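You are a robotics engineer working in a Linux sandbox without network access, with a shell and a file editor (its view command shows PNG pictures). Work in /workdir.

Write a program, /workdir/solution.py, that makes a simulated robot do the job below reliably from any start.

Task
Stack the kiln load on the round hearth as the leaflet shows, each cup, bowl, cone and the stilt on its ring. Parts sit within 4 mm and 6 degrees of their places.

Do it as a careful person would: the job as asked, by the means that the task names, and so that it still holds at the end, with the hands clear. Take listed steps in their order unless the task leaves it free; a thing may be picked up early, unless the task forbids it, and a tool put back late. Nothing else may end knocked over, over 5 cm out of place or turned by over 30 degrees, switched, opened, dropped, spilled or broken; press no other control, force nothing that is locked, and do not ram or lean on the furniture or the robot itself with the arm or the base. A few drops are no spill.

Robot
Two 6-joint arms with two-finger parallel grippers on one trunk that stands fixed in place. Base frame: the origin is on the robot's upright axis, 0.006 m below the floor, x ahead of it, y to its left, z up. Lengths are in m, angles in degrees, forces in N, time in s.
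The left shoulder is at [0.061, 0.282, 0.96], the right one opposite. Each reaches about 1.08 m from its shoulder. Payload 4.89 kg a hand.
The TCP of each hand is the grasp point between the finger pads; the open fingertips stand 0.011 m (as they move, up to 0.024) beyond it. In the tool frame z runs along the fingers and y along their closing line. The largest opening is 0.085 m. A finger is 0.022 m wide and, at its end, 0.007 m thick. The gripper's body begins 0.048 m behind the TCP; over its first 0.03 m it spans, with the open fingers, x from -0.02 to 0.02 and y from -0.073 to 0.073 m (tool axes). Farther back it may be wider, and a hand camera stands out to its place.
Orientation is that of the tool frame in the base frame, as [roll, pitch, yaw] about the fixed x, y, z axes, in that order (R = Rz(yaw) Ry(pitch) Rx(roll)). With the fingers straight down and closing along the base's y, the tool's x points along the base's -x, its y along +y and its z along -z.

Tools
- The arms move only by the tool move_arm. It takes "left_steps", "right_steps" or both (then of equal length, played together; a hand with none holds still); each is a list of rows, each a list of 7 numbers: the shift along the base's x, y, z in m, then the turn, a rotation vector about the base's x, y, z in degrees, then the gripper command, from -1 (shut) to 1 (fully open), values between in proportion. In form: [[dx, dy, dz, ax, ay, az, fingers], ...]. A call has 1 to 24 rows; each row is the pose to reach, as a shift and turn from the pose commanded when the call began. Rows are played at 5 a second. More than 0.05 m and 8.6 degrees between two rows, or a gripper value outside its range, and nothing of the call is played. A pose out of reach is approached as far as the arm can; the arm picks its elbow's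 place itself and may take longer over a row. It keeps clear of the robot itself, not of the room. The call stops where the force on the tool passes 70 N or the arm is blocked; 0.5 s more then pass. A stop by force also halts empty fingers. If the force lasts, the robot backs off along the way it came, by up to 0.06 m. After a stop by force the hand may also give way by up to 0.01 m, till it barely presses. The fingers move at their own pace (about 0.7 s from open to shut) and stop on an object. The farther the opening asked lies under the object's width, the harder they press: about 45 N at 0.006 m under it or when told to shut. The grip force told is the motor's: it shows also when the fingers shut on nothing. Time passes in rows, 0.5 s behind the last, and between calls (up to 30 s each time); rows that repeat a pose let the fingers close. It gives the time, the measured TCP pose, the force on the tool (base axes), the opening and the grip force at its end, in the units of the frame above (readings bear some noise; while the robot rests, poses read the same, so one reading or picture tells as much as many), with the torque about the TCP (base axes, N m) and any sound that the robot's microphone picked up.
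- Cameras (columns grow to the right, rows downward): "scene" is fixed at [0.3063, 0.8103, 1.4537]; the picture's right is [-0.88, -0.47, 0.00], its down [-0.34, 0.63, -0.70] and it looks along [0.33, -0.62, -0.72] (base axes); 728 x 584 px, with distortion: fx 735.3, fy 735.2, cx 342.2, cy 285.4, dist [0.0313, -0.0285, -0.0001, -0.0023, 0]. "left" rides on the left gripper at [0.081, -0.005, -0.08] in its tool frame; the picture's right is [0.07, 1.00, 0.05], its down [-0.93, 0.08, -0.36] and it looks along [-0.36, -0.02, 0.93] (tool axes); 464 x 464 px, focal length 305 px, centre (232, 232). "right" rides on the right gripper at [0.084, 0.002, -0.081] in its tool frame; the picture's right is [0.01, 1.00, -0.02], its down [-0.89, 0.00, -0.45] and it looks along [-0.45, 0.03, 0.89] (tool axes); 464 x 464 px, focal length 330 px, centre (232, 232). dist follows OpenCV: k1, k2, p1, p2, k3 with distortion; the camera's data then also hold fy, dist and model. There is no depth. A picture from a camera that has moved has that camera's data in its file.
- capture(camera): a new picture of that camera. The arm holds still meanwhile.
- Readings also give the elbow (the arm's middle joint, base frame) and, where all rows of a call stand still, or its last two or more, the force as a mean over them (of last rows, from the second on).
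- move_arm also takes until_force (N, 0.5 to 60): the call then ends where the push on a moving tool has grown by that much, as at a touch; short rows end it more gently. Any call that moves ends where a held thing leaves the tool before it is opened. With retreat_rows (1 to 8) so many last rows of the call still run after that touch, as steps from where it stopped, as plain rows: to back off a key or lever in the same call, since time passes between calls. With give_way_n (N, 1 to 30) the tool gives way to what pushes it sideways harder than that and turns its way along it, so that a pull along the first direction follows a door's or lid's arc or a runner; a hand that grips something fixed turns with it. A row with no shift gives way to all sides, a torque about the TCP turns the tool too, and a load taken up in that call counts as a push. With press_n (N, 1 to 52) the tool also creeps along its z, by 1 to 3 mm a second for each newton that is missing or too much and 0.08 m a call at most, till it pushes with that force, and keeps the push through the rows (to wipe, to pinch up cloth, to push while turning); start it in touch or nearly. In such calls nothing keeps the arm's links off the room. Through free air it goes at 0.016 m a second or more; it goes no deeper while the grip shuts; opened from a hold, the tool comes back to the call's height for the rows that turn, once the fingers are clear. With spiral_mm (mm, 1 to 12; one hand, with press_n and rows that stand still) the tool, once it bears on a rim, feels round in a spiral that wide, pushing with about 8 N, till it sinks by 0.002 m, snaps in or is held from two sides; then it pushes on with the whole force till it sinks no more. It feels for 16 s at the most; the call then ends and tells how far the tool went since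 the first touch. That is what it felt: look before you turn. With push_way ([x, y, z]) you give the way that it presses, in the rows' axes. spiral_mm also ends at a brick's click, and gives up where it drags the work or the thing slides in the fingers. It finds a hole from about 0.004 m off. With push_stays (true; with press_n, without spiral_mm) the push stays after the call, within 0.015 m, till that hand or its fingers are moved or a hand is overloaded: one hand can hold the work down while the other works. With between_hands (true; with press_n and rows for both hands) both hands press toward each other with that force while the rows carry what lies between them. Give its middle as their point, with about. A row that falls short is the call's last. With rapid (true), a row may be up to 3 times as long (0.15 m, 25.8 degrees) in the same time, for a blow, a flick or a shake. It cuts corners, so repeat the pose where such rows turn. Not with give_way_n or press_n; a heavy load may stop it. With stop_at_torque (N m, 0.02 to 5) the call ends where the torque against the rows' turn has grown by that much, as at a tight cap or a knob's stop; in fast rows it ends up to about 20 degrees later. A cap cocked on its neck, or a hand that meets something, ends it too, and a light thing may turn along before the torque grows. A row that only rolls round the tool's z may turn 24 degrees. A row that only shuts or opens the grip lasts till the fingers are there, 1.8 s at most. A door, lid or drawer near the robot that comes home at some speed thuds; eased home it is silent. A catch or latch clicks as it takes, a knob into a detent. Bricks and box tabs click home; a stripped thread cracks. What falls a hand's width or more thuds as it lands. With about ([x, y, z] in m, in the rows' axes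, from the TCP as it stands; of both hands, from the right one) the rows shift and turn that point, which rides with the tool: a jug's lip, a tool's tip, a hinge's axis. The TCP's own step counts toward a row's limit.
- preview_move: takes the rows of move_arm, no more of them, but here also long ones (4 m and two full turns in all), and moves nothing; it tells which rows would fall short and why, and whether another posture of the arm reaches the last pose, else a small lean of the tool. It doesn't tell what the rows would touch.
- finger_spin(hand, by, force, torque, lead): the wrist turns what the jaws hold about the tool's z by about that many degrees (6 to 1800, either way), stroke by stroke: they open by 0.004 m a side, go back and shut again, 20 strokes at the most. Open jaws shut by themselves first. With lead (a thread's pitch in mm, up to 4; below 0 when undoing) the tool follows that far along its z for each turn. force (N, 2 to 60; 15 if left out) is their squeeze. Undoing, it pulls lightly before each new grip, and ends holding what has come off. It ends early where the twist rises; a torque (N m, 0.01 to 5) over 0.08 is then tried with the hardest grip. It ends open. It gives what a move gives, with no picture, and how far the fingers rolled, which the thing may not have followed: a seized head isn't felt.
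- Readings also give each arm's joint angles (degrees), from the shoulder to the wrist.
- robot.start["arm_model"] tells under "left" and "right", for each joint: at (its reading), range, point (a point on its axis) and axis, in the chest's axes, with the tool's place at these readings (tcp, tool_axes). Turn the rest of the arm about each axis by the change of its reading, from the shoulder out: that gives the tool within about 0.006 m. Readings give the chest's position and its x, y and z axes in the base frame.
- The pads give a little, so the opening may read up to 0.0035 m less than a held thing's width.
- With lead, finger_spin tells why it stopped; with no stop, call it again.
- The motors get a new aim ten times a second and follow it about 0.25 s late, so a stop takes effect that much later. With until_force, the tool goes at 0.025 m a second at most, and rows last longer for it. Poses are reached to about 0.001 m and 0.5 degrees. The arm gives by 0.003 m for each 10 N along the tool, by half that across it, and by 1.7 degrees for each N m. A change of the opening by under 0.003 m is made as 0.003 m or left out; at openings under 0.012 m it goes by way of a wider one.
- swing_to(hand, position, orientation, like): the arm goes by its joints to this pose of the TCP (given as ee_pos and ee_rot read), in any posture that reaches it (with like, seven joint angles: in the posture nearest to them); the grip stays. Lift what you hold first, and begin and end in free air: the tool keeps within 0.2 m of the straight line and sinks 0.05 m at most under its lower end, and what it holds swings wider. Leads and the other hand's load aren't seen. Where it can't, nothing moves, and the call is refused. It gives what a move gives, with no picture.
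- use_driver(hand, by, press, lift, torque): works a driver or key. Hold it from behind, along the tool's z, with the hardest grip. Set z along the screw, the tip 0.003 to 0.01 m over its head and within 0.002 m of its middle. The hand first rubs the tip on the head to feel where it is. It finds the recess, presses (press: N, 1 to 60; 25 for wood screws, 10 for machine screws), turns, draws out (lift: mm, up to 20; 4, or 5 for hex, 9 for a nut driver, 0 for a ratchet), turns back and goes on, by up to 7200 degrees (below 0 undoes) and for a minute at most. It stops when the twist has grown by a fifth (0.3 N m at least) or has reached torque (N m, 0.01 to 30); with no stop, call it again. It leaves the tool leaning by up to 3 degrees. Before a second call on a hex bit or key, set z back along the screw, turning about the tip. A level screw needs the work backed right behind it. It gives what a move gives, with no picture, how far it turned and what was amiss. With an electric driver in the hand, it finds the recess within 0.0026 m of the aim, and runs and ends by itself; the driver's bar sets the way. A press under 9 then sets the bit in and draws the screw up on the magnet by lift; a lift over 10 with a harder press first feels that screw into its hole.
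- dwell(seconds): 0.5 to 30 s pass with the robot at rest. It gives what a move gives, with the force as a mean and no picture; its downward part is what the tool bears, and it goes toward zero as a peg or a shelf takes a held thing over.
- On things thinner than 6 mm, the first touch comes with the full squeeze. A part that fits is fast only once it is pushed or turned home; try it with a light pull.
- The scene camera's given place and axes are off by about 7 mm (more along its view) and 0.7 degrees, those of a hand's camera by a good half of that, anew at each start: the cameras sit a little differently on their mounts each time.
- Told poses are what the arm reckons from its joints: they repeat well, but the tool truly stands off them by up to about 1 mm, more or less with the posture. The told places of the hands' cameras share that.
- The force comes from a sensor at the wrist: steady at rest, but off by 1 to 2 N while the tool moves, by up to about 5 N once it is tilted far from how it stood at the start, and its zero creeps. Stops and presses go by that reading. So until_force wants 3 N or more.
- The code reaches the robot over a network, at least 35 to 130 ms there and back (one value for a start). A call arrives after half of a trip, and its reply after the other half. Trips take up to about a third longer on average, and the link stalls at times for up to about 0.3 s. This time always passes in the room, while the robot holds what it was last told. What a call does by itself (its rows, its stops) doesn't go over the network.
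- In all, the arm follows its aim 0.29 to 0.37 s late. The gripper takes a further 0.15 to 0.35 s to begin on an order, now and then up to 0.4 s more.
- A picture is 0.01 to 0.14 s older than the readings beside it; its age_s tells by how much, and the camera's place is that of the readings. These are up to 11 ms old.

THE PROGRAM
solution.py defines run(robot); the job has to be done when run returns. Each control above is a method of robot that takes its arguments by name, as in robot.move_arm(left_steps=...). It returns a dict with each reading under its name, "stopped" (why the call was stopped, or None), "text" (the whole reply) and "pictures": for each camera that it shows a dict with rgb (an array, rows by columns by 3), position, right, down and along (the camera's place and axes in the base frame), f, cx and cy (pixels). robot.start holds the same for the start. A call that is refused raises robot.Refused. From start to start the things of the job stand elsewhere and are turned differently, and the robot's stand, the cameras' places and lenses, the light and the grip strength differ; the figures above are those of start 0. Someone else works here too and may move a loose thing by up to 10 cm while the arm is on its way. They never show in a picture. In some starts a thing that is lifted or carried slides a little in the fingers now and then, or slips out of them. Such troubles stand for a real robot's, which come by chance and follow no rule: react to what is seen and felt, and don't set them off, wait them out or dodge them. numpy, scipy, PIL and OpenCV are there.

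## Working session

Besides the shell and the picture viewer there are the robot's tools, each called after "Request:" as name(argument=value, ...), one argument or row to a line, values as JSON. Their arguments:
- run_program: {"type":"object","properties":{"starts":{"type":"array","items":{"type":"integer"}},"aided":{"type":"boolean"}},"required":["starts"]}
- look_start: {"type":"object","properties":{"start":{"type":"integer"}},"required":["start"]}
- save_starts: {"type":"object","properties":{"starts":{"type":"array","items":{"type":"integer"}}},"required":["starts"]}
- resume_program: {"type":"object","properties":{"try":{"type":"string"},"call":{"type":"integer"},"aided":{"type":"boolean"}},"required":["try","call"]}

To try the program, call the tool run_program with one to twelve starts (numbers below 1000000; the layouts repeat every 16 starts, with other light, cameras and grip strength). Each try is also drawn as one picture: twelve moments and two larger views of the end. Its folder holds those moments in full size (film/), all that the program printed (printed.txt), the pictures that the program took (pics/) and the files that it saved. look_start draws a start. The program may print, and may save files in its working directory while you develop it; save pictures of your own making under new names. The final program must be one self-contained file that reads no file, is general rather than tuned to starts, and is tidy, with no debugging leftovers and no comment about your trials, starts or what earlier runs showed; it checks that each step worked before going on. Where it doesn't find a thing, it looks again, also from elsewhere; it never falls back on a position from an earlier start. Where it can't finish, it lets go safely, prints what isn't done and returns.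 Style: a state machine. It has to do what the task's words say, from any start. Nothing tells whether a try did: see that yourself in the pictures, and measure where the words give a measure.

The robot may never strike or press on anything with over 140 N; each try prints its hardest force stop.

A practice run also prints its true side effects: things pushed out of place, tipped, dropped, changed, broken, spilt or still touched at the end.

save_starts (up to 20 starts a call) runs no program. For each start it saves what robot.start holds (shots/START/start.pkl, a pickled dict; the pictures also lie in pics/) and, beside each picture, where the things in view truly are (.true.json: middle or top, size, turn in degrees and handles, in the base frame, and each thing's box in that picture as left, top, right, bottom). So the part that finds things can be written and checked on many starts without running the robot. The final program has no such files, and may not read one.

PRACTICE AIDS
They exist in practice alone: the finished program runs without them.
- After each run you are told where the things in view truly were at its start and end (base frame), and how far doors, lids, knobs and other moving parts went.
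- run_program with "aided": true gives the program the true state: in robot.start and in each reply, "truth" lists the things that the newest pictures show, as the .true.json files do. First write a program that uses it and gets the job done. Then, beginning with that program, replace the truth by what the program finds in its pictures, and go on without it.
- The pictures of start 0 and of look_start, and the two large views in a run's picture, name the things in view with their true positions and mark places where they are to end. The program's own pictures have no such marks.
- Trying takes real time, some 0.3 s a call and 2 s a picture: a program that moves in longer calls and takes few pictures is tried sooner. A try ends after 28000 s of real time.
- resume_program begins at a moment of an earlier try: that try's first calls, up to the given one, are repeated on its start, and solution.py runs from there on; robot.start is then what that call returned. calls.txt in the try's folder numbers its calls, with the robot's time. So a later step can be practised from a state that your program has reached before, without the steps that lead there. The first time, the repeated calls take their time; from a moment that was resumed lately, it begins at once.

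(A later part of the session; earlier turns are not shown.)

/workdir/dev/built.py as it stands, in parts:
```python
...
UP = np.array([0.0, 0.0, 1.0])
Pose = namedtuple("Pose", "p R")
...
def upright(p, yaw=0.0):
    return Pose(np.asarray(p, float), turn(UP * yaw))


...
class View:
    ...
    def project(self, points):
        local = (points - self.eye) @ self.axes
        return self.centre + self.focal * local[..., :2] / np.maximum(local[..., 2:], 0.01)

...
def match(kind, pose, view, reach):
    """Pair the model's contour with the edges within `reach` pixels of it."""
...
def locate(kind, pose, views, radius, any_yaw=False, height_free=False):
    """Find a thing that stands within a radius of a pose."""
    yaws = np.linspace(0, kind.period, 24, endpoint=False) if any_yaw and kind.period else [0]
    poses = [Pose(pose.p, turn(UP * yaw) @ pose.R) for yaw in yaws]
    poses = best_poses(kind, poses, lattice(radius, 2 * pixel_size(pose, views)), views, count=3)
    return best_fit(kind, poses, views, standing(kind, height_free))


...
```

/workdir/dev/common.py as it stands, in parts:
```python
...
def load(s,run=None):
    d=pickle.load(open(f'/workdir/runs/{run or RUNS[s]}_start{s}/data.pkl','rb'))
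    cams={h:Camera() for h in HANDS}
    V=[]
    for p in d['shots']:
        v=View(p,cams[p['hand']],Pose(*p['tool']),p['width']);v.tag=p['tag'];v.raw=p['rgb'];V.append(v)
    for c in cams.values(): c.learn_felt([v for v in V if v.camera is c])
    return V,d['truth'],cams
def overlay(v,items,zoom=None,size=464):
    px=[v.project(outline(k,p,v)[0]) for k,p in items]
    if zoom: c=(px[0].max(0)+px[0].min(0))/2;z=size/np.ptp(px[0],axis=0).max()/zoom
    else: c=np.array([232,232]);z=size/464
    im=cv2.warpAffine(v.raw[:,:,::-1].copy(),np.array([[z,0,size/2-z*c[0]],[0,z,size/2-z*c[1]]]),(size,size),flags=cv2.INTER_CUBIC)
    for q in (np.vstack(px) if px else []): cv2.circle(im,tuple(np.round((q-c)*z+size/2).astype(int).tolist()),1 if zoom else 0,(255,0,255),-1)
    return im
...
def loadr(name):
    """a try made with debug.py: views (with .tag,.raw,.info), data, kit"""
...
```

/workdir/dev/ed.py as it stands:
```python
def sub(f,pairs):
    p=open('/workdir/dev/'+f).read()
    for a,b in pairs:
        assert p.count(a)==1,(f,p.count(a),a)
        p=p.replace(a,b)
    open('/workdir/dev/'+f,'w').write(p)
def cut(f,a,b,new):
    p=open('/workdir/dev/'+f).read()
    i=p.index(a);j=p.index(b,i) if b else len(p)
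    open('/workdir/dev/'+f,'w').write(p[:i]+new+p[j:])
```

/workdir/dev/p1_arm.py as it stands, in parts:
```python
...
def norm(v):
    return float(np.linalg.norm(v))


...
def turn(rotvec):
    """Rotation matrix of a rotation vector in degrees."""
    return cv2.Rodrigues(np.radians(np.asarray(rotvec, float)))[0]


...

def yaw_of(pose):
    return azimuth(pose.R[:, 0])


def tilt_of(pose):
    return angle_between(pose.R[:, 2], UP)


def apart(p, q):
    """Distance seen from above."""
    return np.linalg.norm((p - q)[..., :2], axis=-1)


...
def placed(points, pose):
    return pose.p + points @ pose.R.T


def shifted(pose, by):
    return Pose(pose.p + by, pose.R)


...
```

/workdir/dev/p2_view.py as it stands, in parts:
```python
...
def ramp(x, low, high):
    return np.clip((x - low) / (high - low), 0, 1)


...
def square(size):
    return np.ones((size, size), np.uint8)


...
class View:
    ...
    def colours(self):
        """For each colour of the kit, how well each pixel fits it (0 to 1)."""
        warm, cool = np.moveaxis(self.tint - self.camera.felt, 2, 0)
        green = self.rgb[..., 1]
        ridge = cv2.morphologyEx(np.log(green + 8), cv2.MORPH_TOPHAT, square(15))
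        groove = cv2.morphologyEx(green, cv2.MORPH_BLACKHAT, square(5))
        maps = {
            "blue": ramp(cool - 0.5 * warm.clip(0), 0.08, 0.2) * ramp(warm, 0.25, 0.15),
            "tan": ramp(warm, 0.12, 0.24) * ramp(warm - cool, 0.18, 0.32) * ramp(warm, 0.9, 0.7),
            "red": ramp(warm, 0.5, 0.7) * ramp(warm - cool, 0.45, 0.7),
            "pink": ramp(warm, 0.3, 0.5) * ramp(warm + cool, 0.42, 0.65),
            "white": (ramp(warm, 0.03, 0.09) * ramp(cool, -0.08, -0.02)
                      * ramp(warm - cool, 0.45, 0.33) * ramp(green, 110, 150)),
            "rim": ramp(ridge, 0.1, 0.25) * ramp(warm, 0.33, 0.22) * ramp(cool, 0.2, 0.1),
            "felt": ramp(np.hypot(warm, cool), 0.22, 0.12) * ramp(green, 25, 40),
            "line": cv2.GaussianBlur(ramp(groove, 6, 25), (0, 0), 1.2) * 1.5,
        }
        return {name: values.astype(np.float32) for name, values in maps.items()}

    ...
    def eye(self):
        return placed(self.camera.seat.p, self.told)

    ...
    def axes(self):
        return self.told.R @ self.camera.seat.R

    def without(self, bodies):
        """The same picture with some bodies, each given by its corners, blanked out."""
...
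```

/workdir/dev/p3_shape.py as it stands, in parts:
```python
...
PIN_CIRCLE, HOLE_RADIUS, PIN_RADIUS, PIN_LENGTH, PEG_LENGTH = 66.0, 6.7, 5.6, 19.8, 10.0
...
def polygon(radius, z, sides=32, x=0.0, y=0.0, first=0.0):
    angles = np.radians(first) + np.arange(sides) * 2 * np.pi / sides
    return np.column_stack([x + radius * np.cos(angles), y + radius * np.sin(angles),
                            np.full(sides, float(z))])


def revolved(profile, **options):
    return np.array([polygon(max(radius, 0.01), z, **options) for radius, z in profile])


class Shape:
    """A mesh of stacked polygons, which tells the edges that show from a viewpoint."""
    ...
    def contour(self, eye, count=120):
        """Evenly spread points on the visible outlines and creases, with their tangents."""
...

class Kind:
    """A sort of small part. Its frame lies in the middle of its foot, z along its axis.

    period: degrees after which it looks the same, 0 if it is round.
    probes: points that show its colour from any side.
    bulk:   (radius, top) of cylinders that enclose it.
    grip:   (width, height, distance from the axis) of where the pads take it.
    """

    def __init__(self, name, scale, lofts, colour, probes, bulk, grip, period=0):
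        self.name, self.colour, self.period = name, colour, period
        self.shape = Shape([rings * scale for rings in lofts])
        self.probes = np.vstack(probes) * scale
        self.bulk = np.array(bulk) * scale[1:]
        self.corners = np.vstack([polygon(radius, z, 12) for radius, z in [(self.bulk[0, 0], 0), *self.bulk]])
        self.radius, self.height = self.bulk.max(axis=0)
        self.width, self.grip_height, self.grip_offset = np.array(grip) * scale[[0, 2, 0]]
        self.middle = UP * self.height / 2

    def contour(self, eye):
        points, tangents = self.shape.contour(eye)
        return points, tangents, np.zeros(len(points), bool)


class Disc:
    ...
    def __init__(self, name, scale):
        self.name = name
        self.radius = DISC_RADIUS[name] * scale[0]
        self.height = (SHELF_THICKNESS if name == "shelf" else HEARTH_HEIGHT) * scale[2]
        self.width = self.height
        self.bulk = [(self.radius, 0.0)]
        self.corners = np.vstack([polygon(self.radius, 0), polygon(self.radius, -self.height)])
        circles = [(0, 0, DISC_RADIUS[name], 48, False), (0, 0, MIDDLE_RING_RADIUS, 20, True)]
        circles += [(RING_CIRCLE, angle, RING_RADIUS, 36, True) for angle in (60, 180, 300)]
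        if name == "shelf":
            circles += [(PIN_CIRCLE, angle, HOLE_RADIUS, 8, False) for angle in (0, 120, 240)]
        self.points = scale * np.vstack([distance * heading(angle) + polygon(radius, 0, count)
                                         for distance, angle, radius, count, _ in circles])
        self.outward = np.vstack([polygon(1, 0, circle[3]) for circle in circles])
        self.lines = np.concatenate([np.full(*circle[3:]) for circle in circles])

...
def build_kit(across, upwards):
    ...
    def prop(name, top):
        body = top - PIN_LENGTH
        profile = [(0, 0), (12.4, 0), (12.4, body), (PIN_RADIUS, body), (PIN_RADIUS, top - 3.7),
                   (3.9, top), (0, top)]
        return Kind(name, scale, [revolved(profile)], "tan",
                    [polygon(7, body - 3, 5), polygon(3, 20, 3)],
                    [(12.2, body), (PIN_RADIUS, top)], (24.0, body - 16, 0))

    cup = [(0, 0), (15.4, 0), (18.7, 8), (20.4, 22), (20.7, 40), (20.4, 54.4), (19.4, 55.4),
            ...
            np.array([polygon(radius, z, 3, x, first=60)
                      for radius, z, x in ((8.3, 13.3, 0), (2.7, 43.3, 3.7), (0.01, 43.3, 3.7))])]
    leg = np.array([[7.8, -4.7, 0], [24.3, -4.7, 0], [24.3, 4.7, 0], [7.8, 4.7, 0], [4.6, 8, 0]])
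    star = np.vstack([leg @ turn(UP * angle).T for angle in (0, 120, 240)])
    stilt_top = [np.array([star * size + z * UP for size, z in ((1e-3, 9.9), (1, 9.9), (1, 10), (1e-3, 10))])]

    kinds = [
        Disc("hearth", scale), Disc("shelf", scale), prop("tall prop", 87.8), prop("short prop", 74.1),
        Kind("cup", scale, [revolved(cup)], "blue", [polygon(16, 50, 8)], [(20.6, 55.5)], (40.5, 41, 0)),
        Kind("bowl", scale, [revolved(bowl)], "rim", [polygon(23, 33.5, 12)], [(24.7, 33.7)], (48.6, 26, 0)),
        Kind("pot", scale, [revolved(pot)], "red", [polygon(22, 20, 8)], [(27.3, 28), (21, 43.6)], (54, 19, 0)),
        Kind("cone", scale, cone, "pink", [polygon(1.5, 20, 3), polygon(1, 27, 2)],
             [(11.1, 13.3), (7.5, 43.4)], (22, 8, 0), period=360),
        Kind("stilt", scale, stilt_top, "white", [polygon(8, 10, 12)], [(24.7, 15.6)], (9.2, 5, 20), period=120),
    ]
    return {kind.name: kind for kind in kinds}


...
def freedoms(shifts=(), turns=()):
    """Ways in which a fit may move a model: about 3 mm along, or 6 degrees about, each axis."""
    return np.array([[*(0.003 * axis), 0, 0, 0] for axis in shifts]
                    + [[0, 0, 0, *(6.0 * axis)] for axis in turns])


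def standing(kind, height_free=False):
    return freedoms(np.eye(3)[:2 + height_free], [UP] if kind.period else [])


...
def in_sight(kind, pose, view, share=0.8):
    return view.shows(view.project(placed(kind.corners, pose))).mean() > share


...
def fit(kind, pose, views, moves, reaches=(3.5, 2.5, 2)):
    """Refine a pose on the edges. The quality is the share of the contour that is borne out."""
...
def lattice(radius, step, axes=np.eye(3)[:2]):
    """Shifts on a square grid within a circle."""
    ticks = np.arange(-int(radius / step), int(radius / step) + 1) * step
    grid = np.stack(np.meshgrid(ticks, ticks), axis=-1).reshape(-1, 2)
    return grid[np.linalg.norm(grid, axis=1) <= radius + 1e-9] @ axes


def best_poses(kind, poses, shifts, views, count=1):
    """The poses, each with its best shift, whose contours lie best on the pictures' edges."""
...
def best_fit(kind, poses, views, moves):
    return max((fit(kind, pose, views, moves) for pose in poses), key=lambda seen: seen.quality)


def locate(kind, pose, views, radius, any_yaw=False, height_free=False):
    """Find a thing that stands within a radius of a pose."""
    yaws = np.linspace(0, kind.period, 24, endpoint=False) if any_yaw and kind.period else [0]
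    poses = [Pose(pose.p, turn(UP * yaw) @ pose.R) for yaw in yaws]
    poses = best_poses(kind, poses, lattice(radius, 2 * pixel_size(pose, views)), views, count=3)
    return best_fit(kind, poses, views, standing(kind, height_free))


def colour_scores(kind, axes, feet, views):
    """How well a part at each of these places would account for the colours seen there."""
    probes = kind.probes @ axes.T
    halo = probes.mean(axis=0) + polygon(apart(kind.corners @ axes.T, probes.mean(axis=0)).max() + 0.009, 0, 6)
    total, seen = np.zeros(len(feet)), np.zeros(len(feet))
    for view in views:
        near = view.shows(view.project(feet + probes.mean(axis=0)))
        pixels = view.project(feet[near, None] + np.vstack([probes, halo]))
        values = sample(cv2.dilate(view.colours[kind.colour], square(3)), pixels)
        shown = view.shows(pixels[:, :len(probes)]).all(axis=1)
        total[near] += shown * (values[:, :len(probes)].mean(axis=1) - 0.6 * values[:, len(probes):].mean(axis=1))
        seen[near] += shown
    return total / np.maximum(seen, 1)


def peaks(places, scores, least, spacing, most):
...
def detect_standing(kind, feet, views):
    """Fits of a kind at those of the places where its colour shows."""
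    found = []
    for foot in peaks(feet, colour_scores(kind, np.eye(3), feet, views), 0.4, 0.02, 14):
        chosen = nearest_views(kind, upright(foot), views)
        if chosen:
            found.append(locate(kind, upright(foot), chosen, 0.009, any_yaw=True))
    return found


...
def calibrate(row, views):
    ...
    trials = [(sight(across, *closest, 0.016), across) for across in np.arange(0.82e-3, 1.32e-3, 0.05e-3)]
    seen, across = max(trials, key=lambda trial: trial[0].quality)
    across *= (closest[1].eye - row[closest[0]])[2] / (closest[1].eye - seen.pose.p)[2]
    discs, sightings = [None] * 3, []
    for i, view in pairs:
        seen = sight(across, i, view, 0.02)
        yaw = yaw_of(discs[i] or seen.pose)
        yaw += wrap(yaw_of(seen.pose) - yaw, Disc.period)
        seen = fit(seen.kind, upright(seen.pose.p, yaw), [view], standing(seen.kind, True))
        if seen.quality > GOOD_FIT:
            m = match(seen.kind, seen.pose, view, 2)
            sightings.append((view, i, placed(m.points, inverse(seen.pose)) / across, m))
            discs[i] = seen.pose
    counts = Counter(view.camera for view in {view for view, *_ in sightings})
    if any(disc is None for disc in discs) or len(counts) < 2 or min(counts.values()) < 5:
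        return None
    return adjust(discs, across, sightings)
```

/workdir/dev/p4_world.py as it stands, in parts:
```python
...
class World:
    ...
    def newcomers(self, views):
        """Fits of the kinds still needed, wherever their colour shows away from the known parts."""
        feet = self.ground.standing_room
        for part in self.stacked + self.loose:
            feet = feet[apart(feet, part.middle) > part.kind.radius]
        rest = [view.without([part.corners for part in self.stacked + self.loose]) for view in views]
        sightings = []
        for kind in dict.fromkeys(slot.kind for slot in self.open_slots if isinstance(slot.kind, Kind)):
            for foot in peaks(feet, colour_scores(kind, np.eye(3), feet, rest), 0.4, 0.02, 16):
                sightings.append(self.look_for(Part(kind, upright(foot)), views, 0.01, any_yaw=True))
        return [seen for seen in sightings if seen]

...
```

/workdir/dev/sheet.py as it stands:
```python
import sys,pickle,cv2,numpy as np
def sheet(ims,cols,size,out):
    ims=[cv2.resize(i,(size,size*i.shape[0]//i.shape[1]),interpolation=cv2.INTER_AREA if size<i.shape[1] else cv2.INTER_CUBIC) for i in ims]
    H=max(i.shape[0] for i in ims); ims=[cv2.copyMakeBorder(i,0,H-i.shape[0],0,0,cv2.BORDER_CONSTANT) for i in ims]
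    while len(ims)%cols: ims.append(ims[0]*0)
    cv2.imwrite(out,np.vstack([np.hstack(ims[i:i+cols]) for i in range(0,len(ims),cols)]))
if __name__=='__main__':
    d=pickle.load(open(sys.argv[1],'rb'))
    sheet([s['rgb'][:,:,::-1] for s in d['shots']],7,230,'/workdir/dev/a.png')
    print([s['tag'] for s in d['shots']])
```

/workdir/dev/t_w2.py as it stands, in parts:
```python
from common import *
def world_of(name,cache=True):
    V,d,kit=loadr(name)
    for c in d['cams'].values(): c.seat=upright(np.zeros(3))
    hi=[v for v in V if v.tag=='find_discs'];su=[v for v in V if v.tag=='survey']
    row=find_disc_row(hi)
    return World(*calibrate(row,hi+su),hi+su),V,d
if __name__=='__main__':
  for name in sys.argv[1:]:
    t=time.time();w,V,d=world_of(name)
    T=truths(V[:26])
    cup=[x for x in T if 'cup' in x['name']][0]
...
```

View /workdir/dev/a.png

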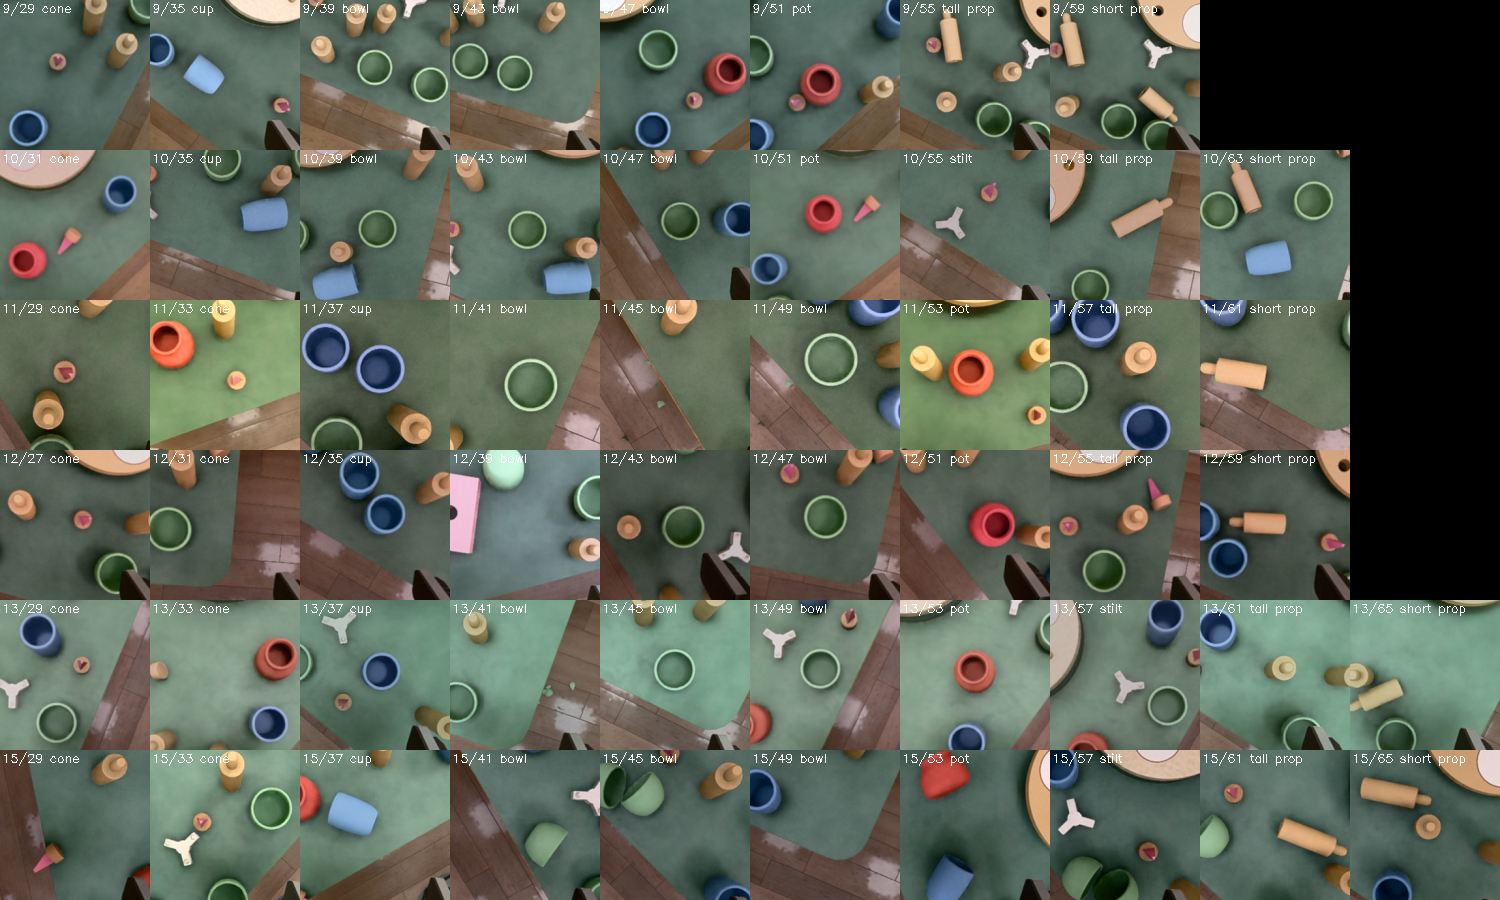

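```bash
cd /workdir/dev && export OMP_NUM_THREADS=1 && python3 - <<'E'
from common import *
ims=[]
for s,i in ((10,55),(13,57),(15,57)):
    V,d,kit=loadr(f'010_start{s}')
    for v in (V[i-3],V[i-1],V[i]):
        t=[t for t in v.info['truth'] if 'stilt' in t['name']]
        print(s,t and {k:x for k,x in t[0].items() if 'box' not in k})
        c=v.project(np.array(t[0]['centre']))
        ims.append(cv2.getRectSubPix(v.raw[:,:,::-1].copy(),(110,110) if v is V[i-3] else (70,70),tuple(map(float,c))))
print([t for t in V[41].info['truth'] if 'bowl' in t['name']])
sheet(ims,3,260,'a.png')
E
```

```text
10 []Traceback (most recent call last):
  File "<stdin>", line 8, in <module>
IndexError: list index out of range
```

View /workdir/dev/a.png

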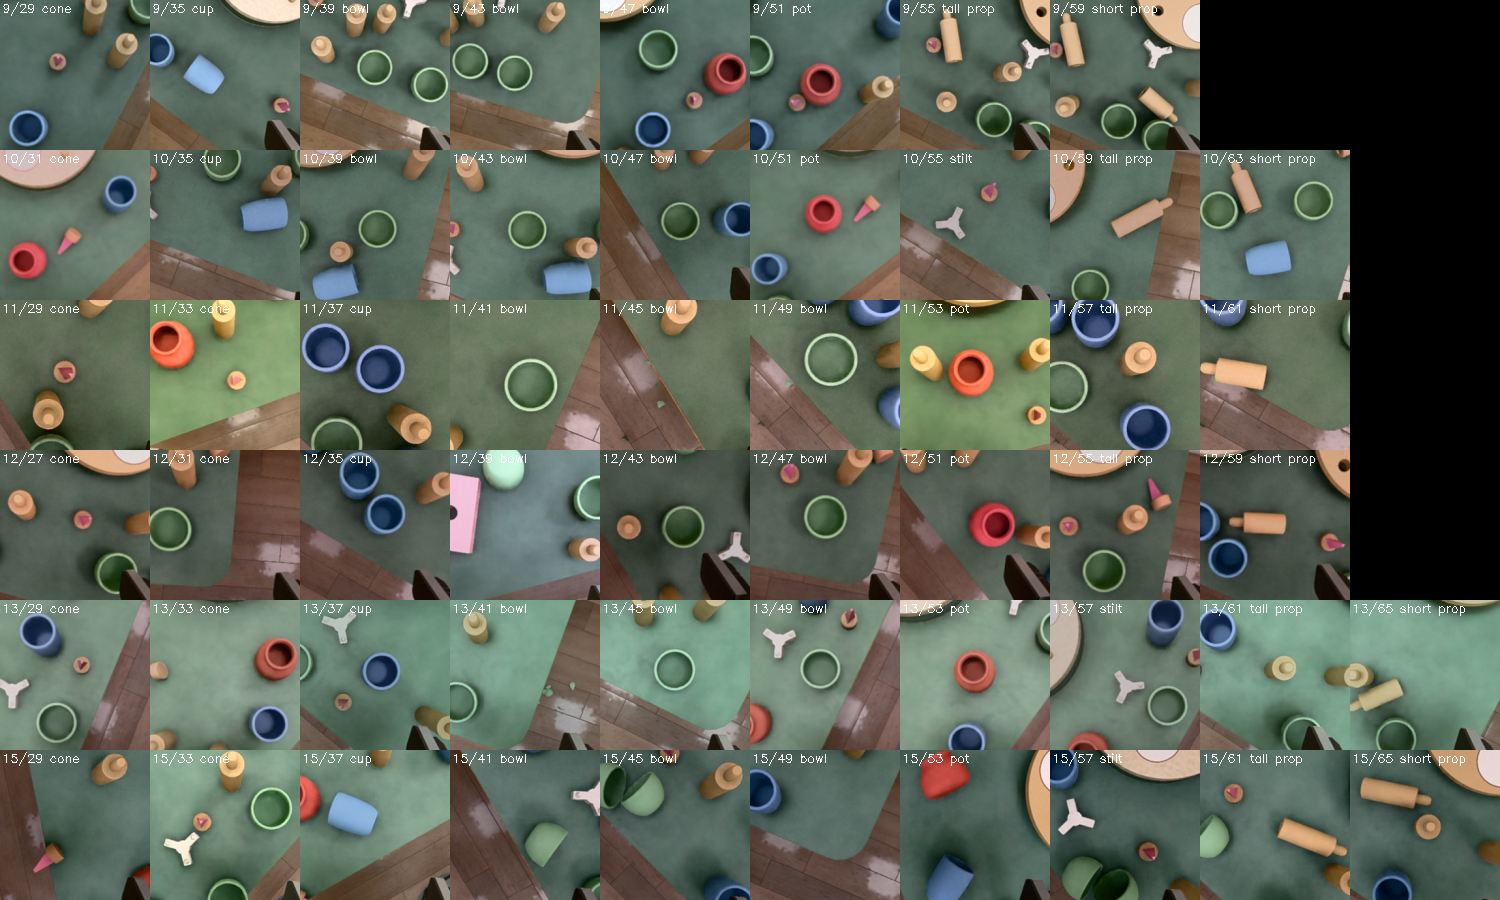

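```bash
cd /workdir/dev && export OMP_NUM_THREADS=1 && rm a.png; python3 - <<'E'
from common import *
ims=[]
for s,i in ((10,55),(13,57),(15,57)):
    V,d,kit=loadr(f'010_start{s}')
    p=Pose(*V[i].info['part'][1])
    q=locate(kit['stilt'],p,V[i-1:i+1],0.06,True,True);print(s,q.quality,q.pose.p-p.p)
    for v in (V[i-3],V[i-1],V[i]):
        c=v.project(p.p if v is V[i-3] else q.pose.p+0.01*UP)
        ims.append(cv2.getRectSubPix(v.raw[:,:,::-1].copy(),(110,110) if v is V[i-3] else (70,70),tuple(map(float,c))))
print([t for t in V[41].info['truth'] if 'bowl' in t['name']][0])
sheet(ims,3,220,'a.png')
E
```

```text
10 0.9381959403324419 [-0.0159  0.0259  0.0007]
13 0.9884182951059483 [-0.0143  0.0148 -0.0001]
15 0.3671571670766965 [-0.0351  0.0484  0.0017]
{'name': 'raw-glazed bowl', 'centre': [0.593, -0.214, 0.788], 'size': [0.055, 0.052, 0.034], 'yaw': 12.0, 'tilt': 72, 'foot_top_z': [0.758, 0.818]}
```

View /workdir/dev/a.png

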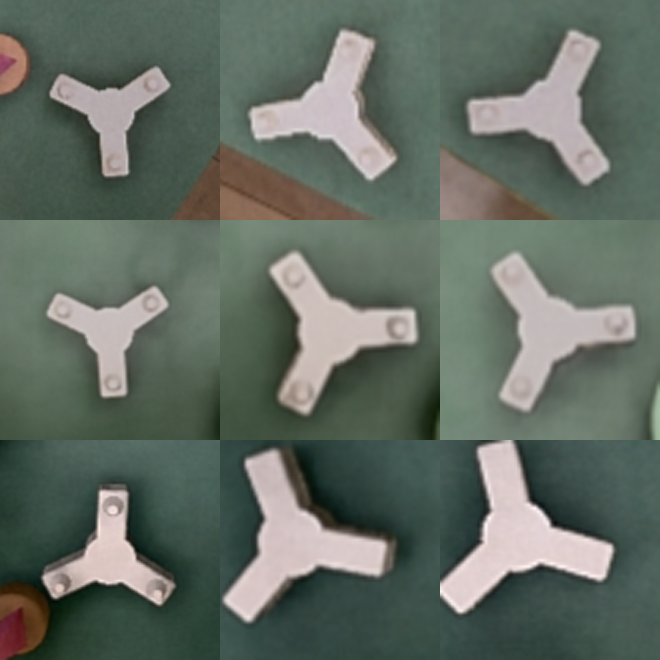

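```bash
cd /workdir/dev && export OMP_NUM_THREADS=1 && python3 - <<'E'
from common import *
for s in (9,10,11,12,13,15):
    d=pickle.load(open(f'../runs/010_start{s}/data.pkl','rb'))
    T={}
    for i,p in enumerate(d['shots']):
        for t in p['truth'] or []:
            if t.get('tilt',0)>3: T.setdefault((t['name'],tuple(np.round(t['centre'],3).tolist()),t['tilt']),[]).append(i)
    print(s,'; '.join(f'{k[0].split()[0][:5]}{k[0].split()[-1]} {k[1]} t{k[2]} {v[0]}-{v[-1]}' for k,v in T.items())[:900])
E
```

```text
9 raw-gcup (0.724, 0.08, 0.666) t89 34-68; tallprop (0.805, -0.035, 0.66) t90 54-68; shortprop (0.803, -0.202, 0.66) t90 58-68
10 witnecone (0.756, 0.046, 0.65) t111 30-72; raw-gcup (0.76, -0.359, 0.662) t89 34-61; tallprop (0.939, -0.436, 0.656) t90 58-72; raw-gcup (0.755, -0.362, 0.662) t89 62-72; shortprop (0.834, -0.305, 0.656) t90 62-72
11 raw-gbowl (-3.999, 19.943, -60.017) t177 44-70; shortprop (0.592, -0.338, 0.763) t90 60-70
12 witnecone (0.772, -0.652, 0.732) t94 30-68; raw-gbowl (0.944, 0.177, 0.738) t180 38-68; shortprop (0.737, -0.412, 0.734) t90 58-68
13 witnecone (0.81, 0.192, 0.786) t111 32-74; raw-gbowl (-8.424, 20.445, -60.009) t120 40-74; shortprop (0.703, -0.275, 0.792) t90 64-74
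15 witnecone (0.652, 0.199, 0.775) t94 28-73; raw-gcup (0.697, 0.064, 0.785) t89 36-73; raw-gbowl (0.593, -0.214, 0.788) t72 40-73; raw-gbowl (0.608, -0.266, 0.788) t69 44-73; tallprop (0.672, -0.382, 0.778) t90 60-73
```

```bash
cd /workdir/dev && export OMP_NUM_THREADS=1 && python3 - <<'E'
from ed import *
sub('p1_arm.py',[('''def yaw_of(pose):''','''def toppled(yaw, tilt, roll=0.0):
    """Axes of a part whose top has tipped towards the heading yaw."""
    return turn(UP * yaw) @ turn([0, tilt, 0]) @ turn(UP * roll)


def yaw_of(pose):'''),
('''def apart(p, q):''','''def is_fallen(pose):
    return tilt_of(pose) > 10


def apart(p, q):''')])
sub('p2_view.py',[('''        groove = cv2''','''        lump = cv2.morphologyEx(np.log(cv2.medianBlur(green.copy(), 5) + 8), cv2.MORPH_TOPHAT, square(55))
        groove = cv2'''),
('''        return {name: values.astype''','''        maps["green lump"] = ramp(lump, 0.1, 0.3) * ramp(warm, 0.33, 0.22) * ramp(cool, 0.2, 0.1)
        maps["tan lump"] = ramp(lump, 0.1, 0.3) * maps["tan"]
        return {name: values.astype''')])
cut('p3_shape.py','class Kind:','    def contour(self, eye):\n        points, tangents = self.shape','''class Kind:
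    """A sort of small part. Its frame lies in the middle of its foot, z along its axis.

    colour: the colour map in which it shows, and points that show it from any side.
    fallen: the colour map in which it shows when it has fallen, and the tilts it may rest at.
    bulk:   (radius, top) of cylinders that enclose it.
    grip:   (width, height, distance from the axis) of where the pads take it.
    period: degrees after which it looks the same, 0 if it is round.
    """

    def __init__(self, name, scale, lofts, colour, fallen, bulk, grip, period=0):
        self.name, self.period = name, period
        self.shape = Shape([rings * scale for rings in lofts])
        self.colour, self.probes = colour[0], np.vstack(colour[1:]) * scale
        self.fallen_colour, *self.tilts = fallen
        self.bulk = np.array(bulk) * scale[1:]
        self.corners = np.vstack([polygon(radius, z, 12) for radius, z in [(self.bulk[0, 0], 0), *self.bulk]])
        self.radius, self.height = self.bulk.max(axis=0)
        self.skin = np.vstack([np.unique(self.shape.starts, axis=0), 0 * UP, self.height * UP])
        self.width, self.grip_height, self.grip_offset = np.array(grip) * scale[[0, 2, 0]]
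        self.middle = UP * self.height / 2

''')
sub('p3_shape.py',[('''        self.corners = np.vstack([polygon(self.radius, 0), polygon(self.radius, -self.height)])''','''        self.corners = self.skin = np.vstack([polygon(self.radius, 0), polygon(self.radius, -self.height)])'''),
('''        return Kind(name, scale, [revolved(profile)], "tan",
                    [polygon(7, body - 3, 5), polygon(3, 20, 3)],
                    [(12.2, body), (PIN_RADIUS, top)], (24.0, body - 16, 0))
''','''        return Kind(name, scale, [revolved(profile)],
                    colour=("tan", polygon(7, body - 3, 5), polygon(3, 20, 3)), fallen=("tan lump", 90),
                    bulk=[(12.2, body), (PIN_RADIUS, top)], grip=(24.0, body - 16, 0))
'''),
('''def standing(kind, height_free=False):
    return freedoms(np.eye(3)[:2 + height_free], [UP] if kind.period else [])
''','''def sliding(kind, pose, height_free=False):
    return freedoms(np.eye(3)[:2 + height_free], [UP] if kind.period or is_fallen(pose) else [])
'''),
("best_fit(kind, poses, views, standing(kind, height_free))","best_fit(kind, poses, views, sliding(kind, pose, height_free))"),
("standing(seen.kind, True)","sliding(seen.kind, seen.pose, True)"),
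('''def colour_scores(kind, axes, feet, views):
    """How well a part at each of these places would account for the colours seen there."""
    probes = kind.probes @ axes.T
    halo = probes.mean(axis=0) + polygon(apart(kind.corners @ axes.T, probes.mean(axis=0)).max() + 0.009, 0, 6)
''','''def resting(kind, axes, point):
    """The pose with these axes that rests on a point, with its middle above it."""
    pose = Pose(point - axes @ kind.middle, axes)
    return shifted(pose, UP * (point[2] - placed(kind.skin, pose)[:, 2].min()))


def locate_fallen(kind, point, views):
    """Find a part that has fallen over near a point of a surface."""
    rolls = range(0, kind.period or 1, 90)
    poses = [resting(kind, toppled(yaw, tilt, roll), point) for tilt, roll in product(kind.tilts, rolls)
             for yaw in range(0, 360 if tilt < 180 else kind.period or 1, 10)]
    found = []
    for pose in best_poses(kind, poses, lattice(0.025, 0.0025), views, count=6):
        seen = fit(kind, pose, views, sliding(kind, pose), (5, 3.5))
        turns = np.eye(3) if kind.period else [UP, seen.pose.R[:, 1]]
        seen = fit(kind, seen.pose, views, freedoms(np.eye(3), turns), (4, 3, 2.5, 2))
        settled = resting(kind, seen.pose.R, np.append(placed(kind.middle, seen.pose)[:2], point[2]))
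        if (seen.pose.p - settled.p)[2] < 0.004:
            seen = fit(kind, settled, views, sliding(kind, pose))
        found.append(seen)
    return max(found, key=lambda seen: seen.quality)


def colour_scores(kind, feet, views, fallen=False):
    """How well a part at each of these places would account for the colours seen there."""
    colour, probes, reach = kind.colour, kind.probes, kind.radius
    if fallen:
        colour, reach = kind.fallen_colour, max(kind.radius, kind.height / 2)
        probes = polygon(0.2 * kind.radius, min(kind.radius, kind.height), 4)
    halo = polygon(reach + 0.009, probes[:, 2].mean(), 6)
'''),
("view.colours[kind.colour], square(3)","view.colours[colour], square(3)"),
("colour_scores(kind, np.eye(3), feet, views)","colour_scores(kind, feet, views)")])
sub('p4_world.py',[("colour_scores(kind, np.eye(3), feet, rest)","colour_scores(kind, feet, rest)")])
E
cat > t_fall.py <<'E'
from common import *
NM={'witness cone':'cone','raw-glazed cup':'cup','raw-glazed bowl':'bowl','tall kiln prop':'tall prop','short kiln prop':'short prop','raw-glazed pot':'pot'}
ims=[]
for s,i,name in ((9,34,'cup'),(9,54,'tall prop'),(9,58,'short prop'),(10,30,'cone'),(10,34,'cup'),(10,58,'tall prop'),(11,60,'short prop'),(12,30,'cone'),(12,38,'bowl'),(13,32,'cone'),(13,64,'short prop'),(15,28,'cone'),(15,36,'cup'),(15,40,'bowl'),(15,44,'bowl'),(15,52,'pot'),(15,56,'stilt')):
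    if sys.argv[1:] and name not in sys.argv[1:]: continue
    if globals().get('cur')!=s: V,d,kit=loadr(f'010_start{s}');cur=s
    views=V[i:i+2];k=kit[name];t=time.time()
    p=Pose(*V[i].info['part'][1]).p
    bodies=[placed(kit[n].corners,Pose(*q)) for n,q in V[i].info['loose']+V[i].info['stacked']]
    rest=[v.without(bodies) for v in views]
    feet=p+lattice(0.16,0.004)
    sc=colour_scores(k,feet,rest,True);P=peaks(feet,sc,0.35,0.025,10)
    R=sorted([locate_fallen(k,q,rest) for q in P],key=lambda r:-r.quality)
    R=[r for r in R if all(in_sight(k,r.pose,v,0.6) for v in rest)]
    T=[x for x in V[i].info['truth'] if NM.get(x['name'])==name and x.get('tilt',0)>3]
    out=[]
    for r in R:
        m=placed(k.middle,r.pose);e=min([(norm(m-x['centre'])*1e3,x['tilt']) for x in T],default=(0,0))
        out.append('q%.2f e%.0f t%.0f/%d'%(r.quality,e[0],tilt_of(r.pose),e[1]))
    print(s,i,name,'%.2f'%sc.max(),len(P),'%.1fs'%(time.time()-t),' | '.join(out))
    if R: ims.append(overlay(views[1],[(k,R[0].pose)],1.5,200))
sheet(ims,6,200,'a.png')
E
grep -n "kinds = \[" -A 12 p3_shape.py >/dev/null; python3 - <<'E'
from ed import *
cut('p3_shape.py','        Kind("cup", scale','    ]\n    return {kind.name','''        Kind("cup", scale, [revolved(cup)], colour=("blue", polygon(16, 50, 8)), fallen=("blue", 89, 180),
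             bulk=[(20.6, 55.5)], grip=(40.5, 41, 0)),
        Kind("bowl", scale, [revolved(bowl)], colour=("rim", polygon(23, 33.5, 12)),
             fallen=("green lump", 72, 86, 180), bulk=[(24.7, 33.7)], grip=(48.6, 26, 0)),
        Kind("pot", scale, [revolved(pot)], colour=("red", polygon(22, 20, 8)), fallen=("red", 90, 108, 180),
             bulk=[(27.3, 28), (21, 43.6)], grip=(54, 19, 0)),
        Kind("cone", scale, cone, colour=("pink", polygon(1.5, 20, 3), polygon(1, 27, 2)),
             fallen=("pink", 94, 108), bulk=[(11.1, 13.3), (7.5, 43.4)], grip=(22, 8, 0), period=360),
        Kind("stilt", scale, stilt_top, colour=("white", polygon(8, 10, 12)), fallen=("white", 90, 180),
             bulk=[(24.7, 15.6)], grip=(9.2, 5, 20), period=120),
''')
E
python3 t_fall.py
```

```text
9 34 cup 0.96 8 1.7s q0.97 e2 t88/89 | q0.97 e2 t88/89 | q0.97 e2 t88/89 | q0.97 e2 t88/89 | q0.97 e2 t88/89 | q0.44 e80 t88/89
9 54 tall prop 1.00 10 2.5s q0.97 e1 t89/90 | q0.76 e17 t91/90 | q0.44 e13 t89/90 | q0.42 e205 t85/90 | q0.41 e173 t86/90 | q0.41 e194 t93/90 | q0.40 e5 t88/90 | q0.37 e207 t93/90 | q0.36 e147 t88/90
9 58 short prop 1.00 10 2.1s q0.97 e1 t88/90 | q0.97 e1 t88/90 | q0.82 e17 t92/90 | q0.74 e172 t90/90 | q0.66 e163 t88/90 | q0.65 e163 t88/90 | q0.43 e165 t81/90 | q0.34 e120 t91/90
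10 30 cone 1.00 1 1.3s q0.95 e1 t111/111
10 34 cup 1.00 4 0.9s q0.78 e0 t87/89 | q0.78 e0 t86/89 | q0.77 e0 t88/89 | q0.75 e0 t88/89
10 58 tall prop 1.00 10 2.2s q0.85 e1 t92/90 | q0.75 e17 t92/90 | q0.52 e17 t94/90 | q0.45 e84 t91/90 | q0.41 e154 t87/90 | q0.35 e97 t85/90 | q0.33 e129 t86/90
11 60 short prop 1.00 10 2.1s q0.97 e1 t89/90 | q0.96 e1 t89/90 | q0.96 e1 t89/90 | q0.78 e21 t91/90 | q0.47 e14 t91/90 | q0.44 e82 t92/90
12 30 cone 1.00 2 2.3s q0.93 e1 t93/94 | q0.44 e147 t97/94
12 38 bowl 1.00 10 3.2s q0.96 e2 t175/180 | q0.96 e2 t175/180 | q0.38 e53 t90/180
13 32 cone 1.00 1 1.1s q0.93 e5 t107/111
13 64 short prop 1.00 9 1.8s q0.41 e43 t90/90 | q0.40 e43 t90/90
15 28 cone 0.86 10 10.9s q0.97 e1 t93/94 | q0.54 e19 t98/94 | q0.50 e184 t103/94 | q0.46 e49 t102/94 | q0.46 e195 t89/94 | q0.44 e184 t92/94 | q0.44 e40 t103/94 | q0.42 e196 t104/94 | q0.35 e78 t107/94
15 36 cup 1.00 5 1.0s q1.00 e2 t88/89 | q1.00 e2 t88/89 | q1.00 e2 t88/89 | q1.00 e2 t88/89 | q1.00 e2 t88/89
15 40 bowl 0.98 10 3.6s q0.89 e1 t73/72 | q0.45 e85 t87/72
15 44 bowl 0.97 10 3.5s q0.86 e1 t69/69 | q0.78 e1 t73/72 | q0.42 e134 t75/69 | q0.35 e35 t73/69 | q0.24 e127 t178/69
15 52 pot 1.00 10 3.6s q0.85 e0 t91/0 | q0.85 e0 t90/0 | q0.85 e0 t91/0 | q0.85 e0 t90/0 | q0.84 e0 t91/0 | q0.70 e0 t89/0
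15 56 stilt 1.00 3 1.3s q0.99 e0 t176/0 | q0.99 e0 t176/0 | q0.99 e0 t176/0
```

View /workdir/dev/a.png

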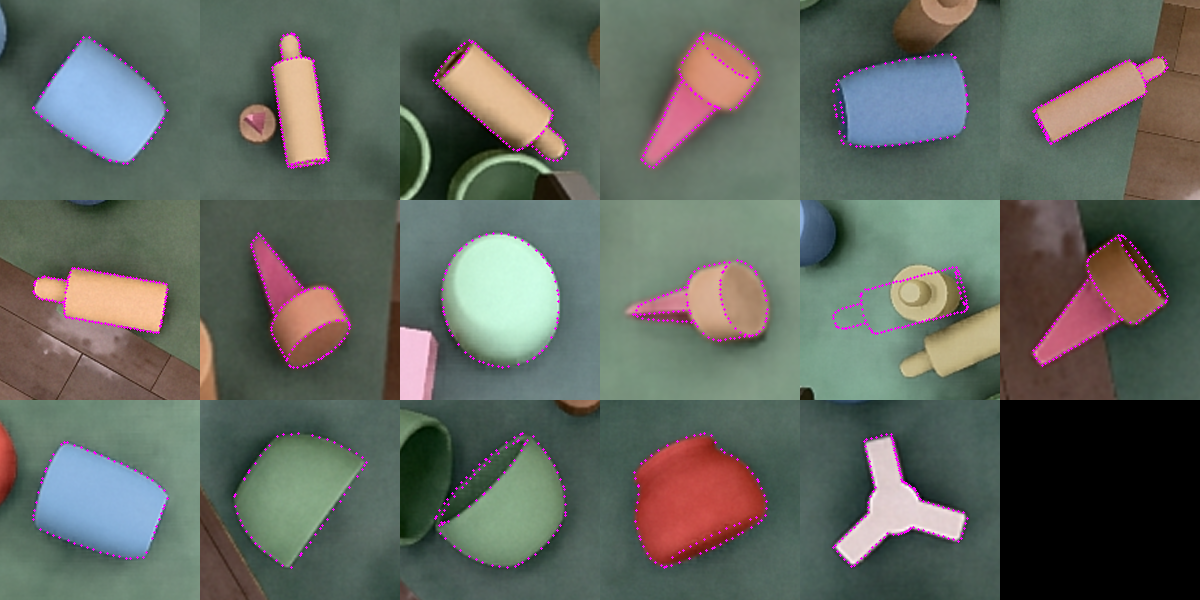

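```bash
cd /workdir/runs && python3 - <<'E'
import re,glob,collections
A=collections.defaultdict(list)
for f in glob.glob('010_*/log.txt')+glob.glob('008_*/log.txt')+glob.glob('009_start[246]/log.txt'):
    st=''
    for l in open(f):
        s=l[7:]
        if s[:1].isupper(): st=s.split()[0]
        m=re.match(r'\s+look_for (\w+) (.*?) \[.* q([\d.]+)',s)
        if m: A[(m[1]+('S' if st=='SURVEY' else ''),m[2])].append(int(float(m[3])*100))
for k in sorted(A): print(k,len(A[k]),sorted(A[k])[:22])
E
grep -h -A0 "newcomers" 010_start9/log.txt | head -24 | grep prop;  grep -h "newcomers stilt" 010_start11/log.txt | head
```

```text
('approach', 'bowl') 29 [71, 72, 74, 75, 75, 78, 78, 79, 79, 81, 81, 81, 82, 83, 84, 84, 84, 84, 85, 85, 85, 85]
('approach', 'cone') 20 [3, 5, 9, 87, 87, 88, 89, 92, 92, 93, 93, 93, 93, 94, 95, 95, 96, 96, 97, 99]
('approach', 'cup') 18 [66, 68, 69, 69, 70, 70, 72, 87, 97, 97, 98, 100, 100, 100, 100, 100, 100, 100]
('approach', 'pot') 12 [74, 79, 79, 80, 80, 80, 83, 83, 86, 86, 87, 92]
('approach', 'short prop') 15 [85, 85, 88, 89, 89, 90, 90, 90, 90, 91, 93, 95, 95, 95, 97]
('approach', 'stilt') 5 [89, 93, 93, 97, 99]
('approach', 'tall prop') 15 [88, 89, 90, 90, 90, 91, 92, 94, 94, 95, 96, 96, 96, 97, 98]
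('approach_shelf', 'shelf') 6 [99, 99, 100, 100, 100, 100]
('check', 'bowl') 11 [80, 81, 81, 82, 86, 87, 87, 89, 91, 93, 94]
('check', 'cone') 7 [88, 92, 94, 95, 95, 97, 99]
('check', 'cup') 11 [77, 85, 87, 88, 89, 94, 95, 98, 98, 98, 99]
('check', 'pot') 6 [73, 75, 81, 86, 86, 96]
('check', 'short prop') 9 [73, 81, 82, 83, 84, 88, 88, 88, 94]
('check', 'stilt') 3 [78, 78, 85]
('check', 'tall prop') 9 [79, 81, 83, 83, 89, 89, 90, 91, 91]
('inspect_level', 'bowl') 9 [85, 88, 88, 90, 91, 92, 94, 95, 98]
('inspect_level', 'cone') 6 [91, 93, 94, 95, 97, 99]
('inspect_level', 'cup') 9 [82, 83, 83, 83, 84, 92, 93, 99, 99]
('inspect_level', 'short prop') 5 [76, 79, 81, 87, 94]
('inspect_level', 'tall prop') 9 [83, 84, 86, 87, 88, 89, 90, 90, 92]
('newcomers', 'bowl') 9 [55, 56, 81, 87, 89, 89, 89, 91, 91]
('newcomers', 'cone') 14 [55, 56, 56, 61, 70, 91, 91, 92, 93, 94, 94, 97, 98, 98]
('newcomers', 'cup') 5 [77, 81, 98, 98, 100]
('newcomers', 'pot') 1 [85]
('newcomers', 'short prop') 2 [57, 59]
('newcomers', 'stilt') 11 [56, 56, 56, 56, 57, 60, 60, 60, 64, 66, 100]
('newcomers', 'tall prop') 3 [56, 60, 93]
('newcomersS', 'bowl') 30 [77, 83, 84, 84, 85, 85, 85, 86, 87, 87, 87, 87, 87, 87, 88, 89, 90, 90, 91, 91, 91, 91]
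('newcomersS', 'cone') 31 [56, 56, 56, 57, 57, 59, 59, 62, 64, 64, 68, 74, 78, 81, 82, 86, 87, 87, 88, 90, 90, 90]
('newcomersS', 'cup') 30 [74, 76, 80, 81, 81, 82, 82, 86, 87, 87, 89, 89, 89, 91, 91, 94, 94, 95, 96, 96, 97, 97]
('newcomersS', 'pot') 10 [80, 81, 82, 82, 83, 85, 85, 87, 88, 90]
('newcomersS', 'short prop') 55 [56, 56, 56, 56, 56, 57, 59, 59, 59, 59, 60, 60, 60, 62, 63, 63, 63, 64, 64, 64, 65, 65]
('newcomersS', 'stilt') 22 [55, 56, 56, 56, 56, 56, 56, 57, 59, 60, 60, 62, 67, 76, 83, 87, 88, 90, 94, 94, 97, 98]
('newcomersS', 'tall prop') 47 [55, 55, 55, 55, 56, 56, 56, 56, 56, 56, 57, 59, 60, 60, 62, 68, 73, 78, 79, 81, 83, 86]
('take_stock', 'bowl') 1 [59]
('take_stock', 'cup') 3 [25, 47, 59]
 140.9     look_for newcomers tall prop [627.5,436.6,647.1] q0.55 d[-0.8,-0.2,0.0] yaw0.0
 140.9     look_for newcomers tall prop [813.5,-133.4,647.1] q0.60 d[6.2,0.2,0.0] yaw0.0
 140.9     look_for newcomers tall prop [726.1,-92.0,647.1] q0.89 d[1.0,1.1,0.0] yaw0.0
 140.9     look_for newcomers tall prop [783.8,-100.9,647.1] q0.92 d[1.4,-2.3,0.0] yaw0.0
 140.9     look_for newcomers short prop [627.0,437.1,647.1] q0.88 d[-0.4,-0.5,0.0] yaw0.0
 140.9     look_for newcomers short prop [859.5,-231.4,647.1] q0.92 d[-0.4,-0.5,0.0] yaw0.0
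 140.9     look_for newcomers short prop [814.5,-135.1,647.1] q0.95 d[-1.6,1.8,0.0] yaw0.0
 140.9     look_for newcomers short prop [727.0,-89.4,647.1] q0.63 d[-0.6,-0.9,0.0] yaw0.0
 140.9     look_for newcomers short prop [783.3,-100.5,647.1] q0.67 d[1.9,-2.3,0.0] yaw0.0
 187.1     look_for newcomers tall prop [627.5,228.6,647.1] q0.93 d[-5.2,-6.4,0.0] yaw0.0
```

```bash
cd /workdir/dev && export OMP_NUM_THREADS=1 && cat > t_a.py <<'E'
from t_w2 import *
w,V,d=world_of('010_start9')
k=w.kit['tall prop'];p=upright([0.623,0.223,w.bench])
for v in w.survey:
    if in_sight(k,p,v,0.3):
        print(V.index(v),'%.2f'%norm(v.eye-p.p),colour_scores(k,p.p[None],[v]),round(locate(k,p,[v],0.006).quality,2))
print(apart(w.ground.standing_room,p.p).min())
w,V,d=world_of('010_start11')
sheet([v.raw[:,:,::-1] for v in V[:6]],3,400,'a.png')
E
python3 t_a.py
```

```text
0 0.66 [0.] 0.91
1 0.63 [0.5998] 0.86
2 0.65 [0.575] 0.83
4 0.76 [0.] 1.0
5 0.67 [0.6] 0.92
7 0.42 [0.6] 0.99
17 0.37 [0.6049] 0.92
18 0.39 [0.5962] 0.97
0.0006490978231144228
```

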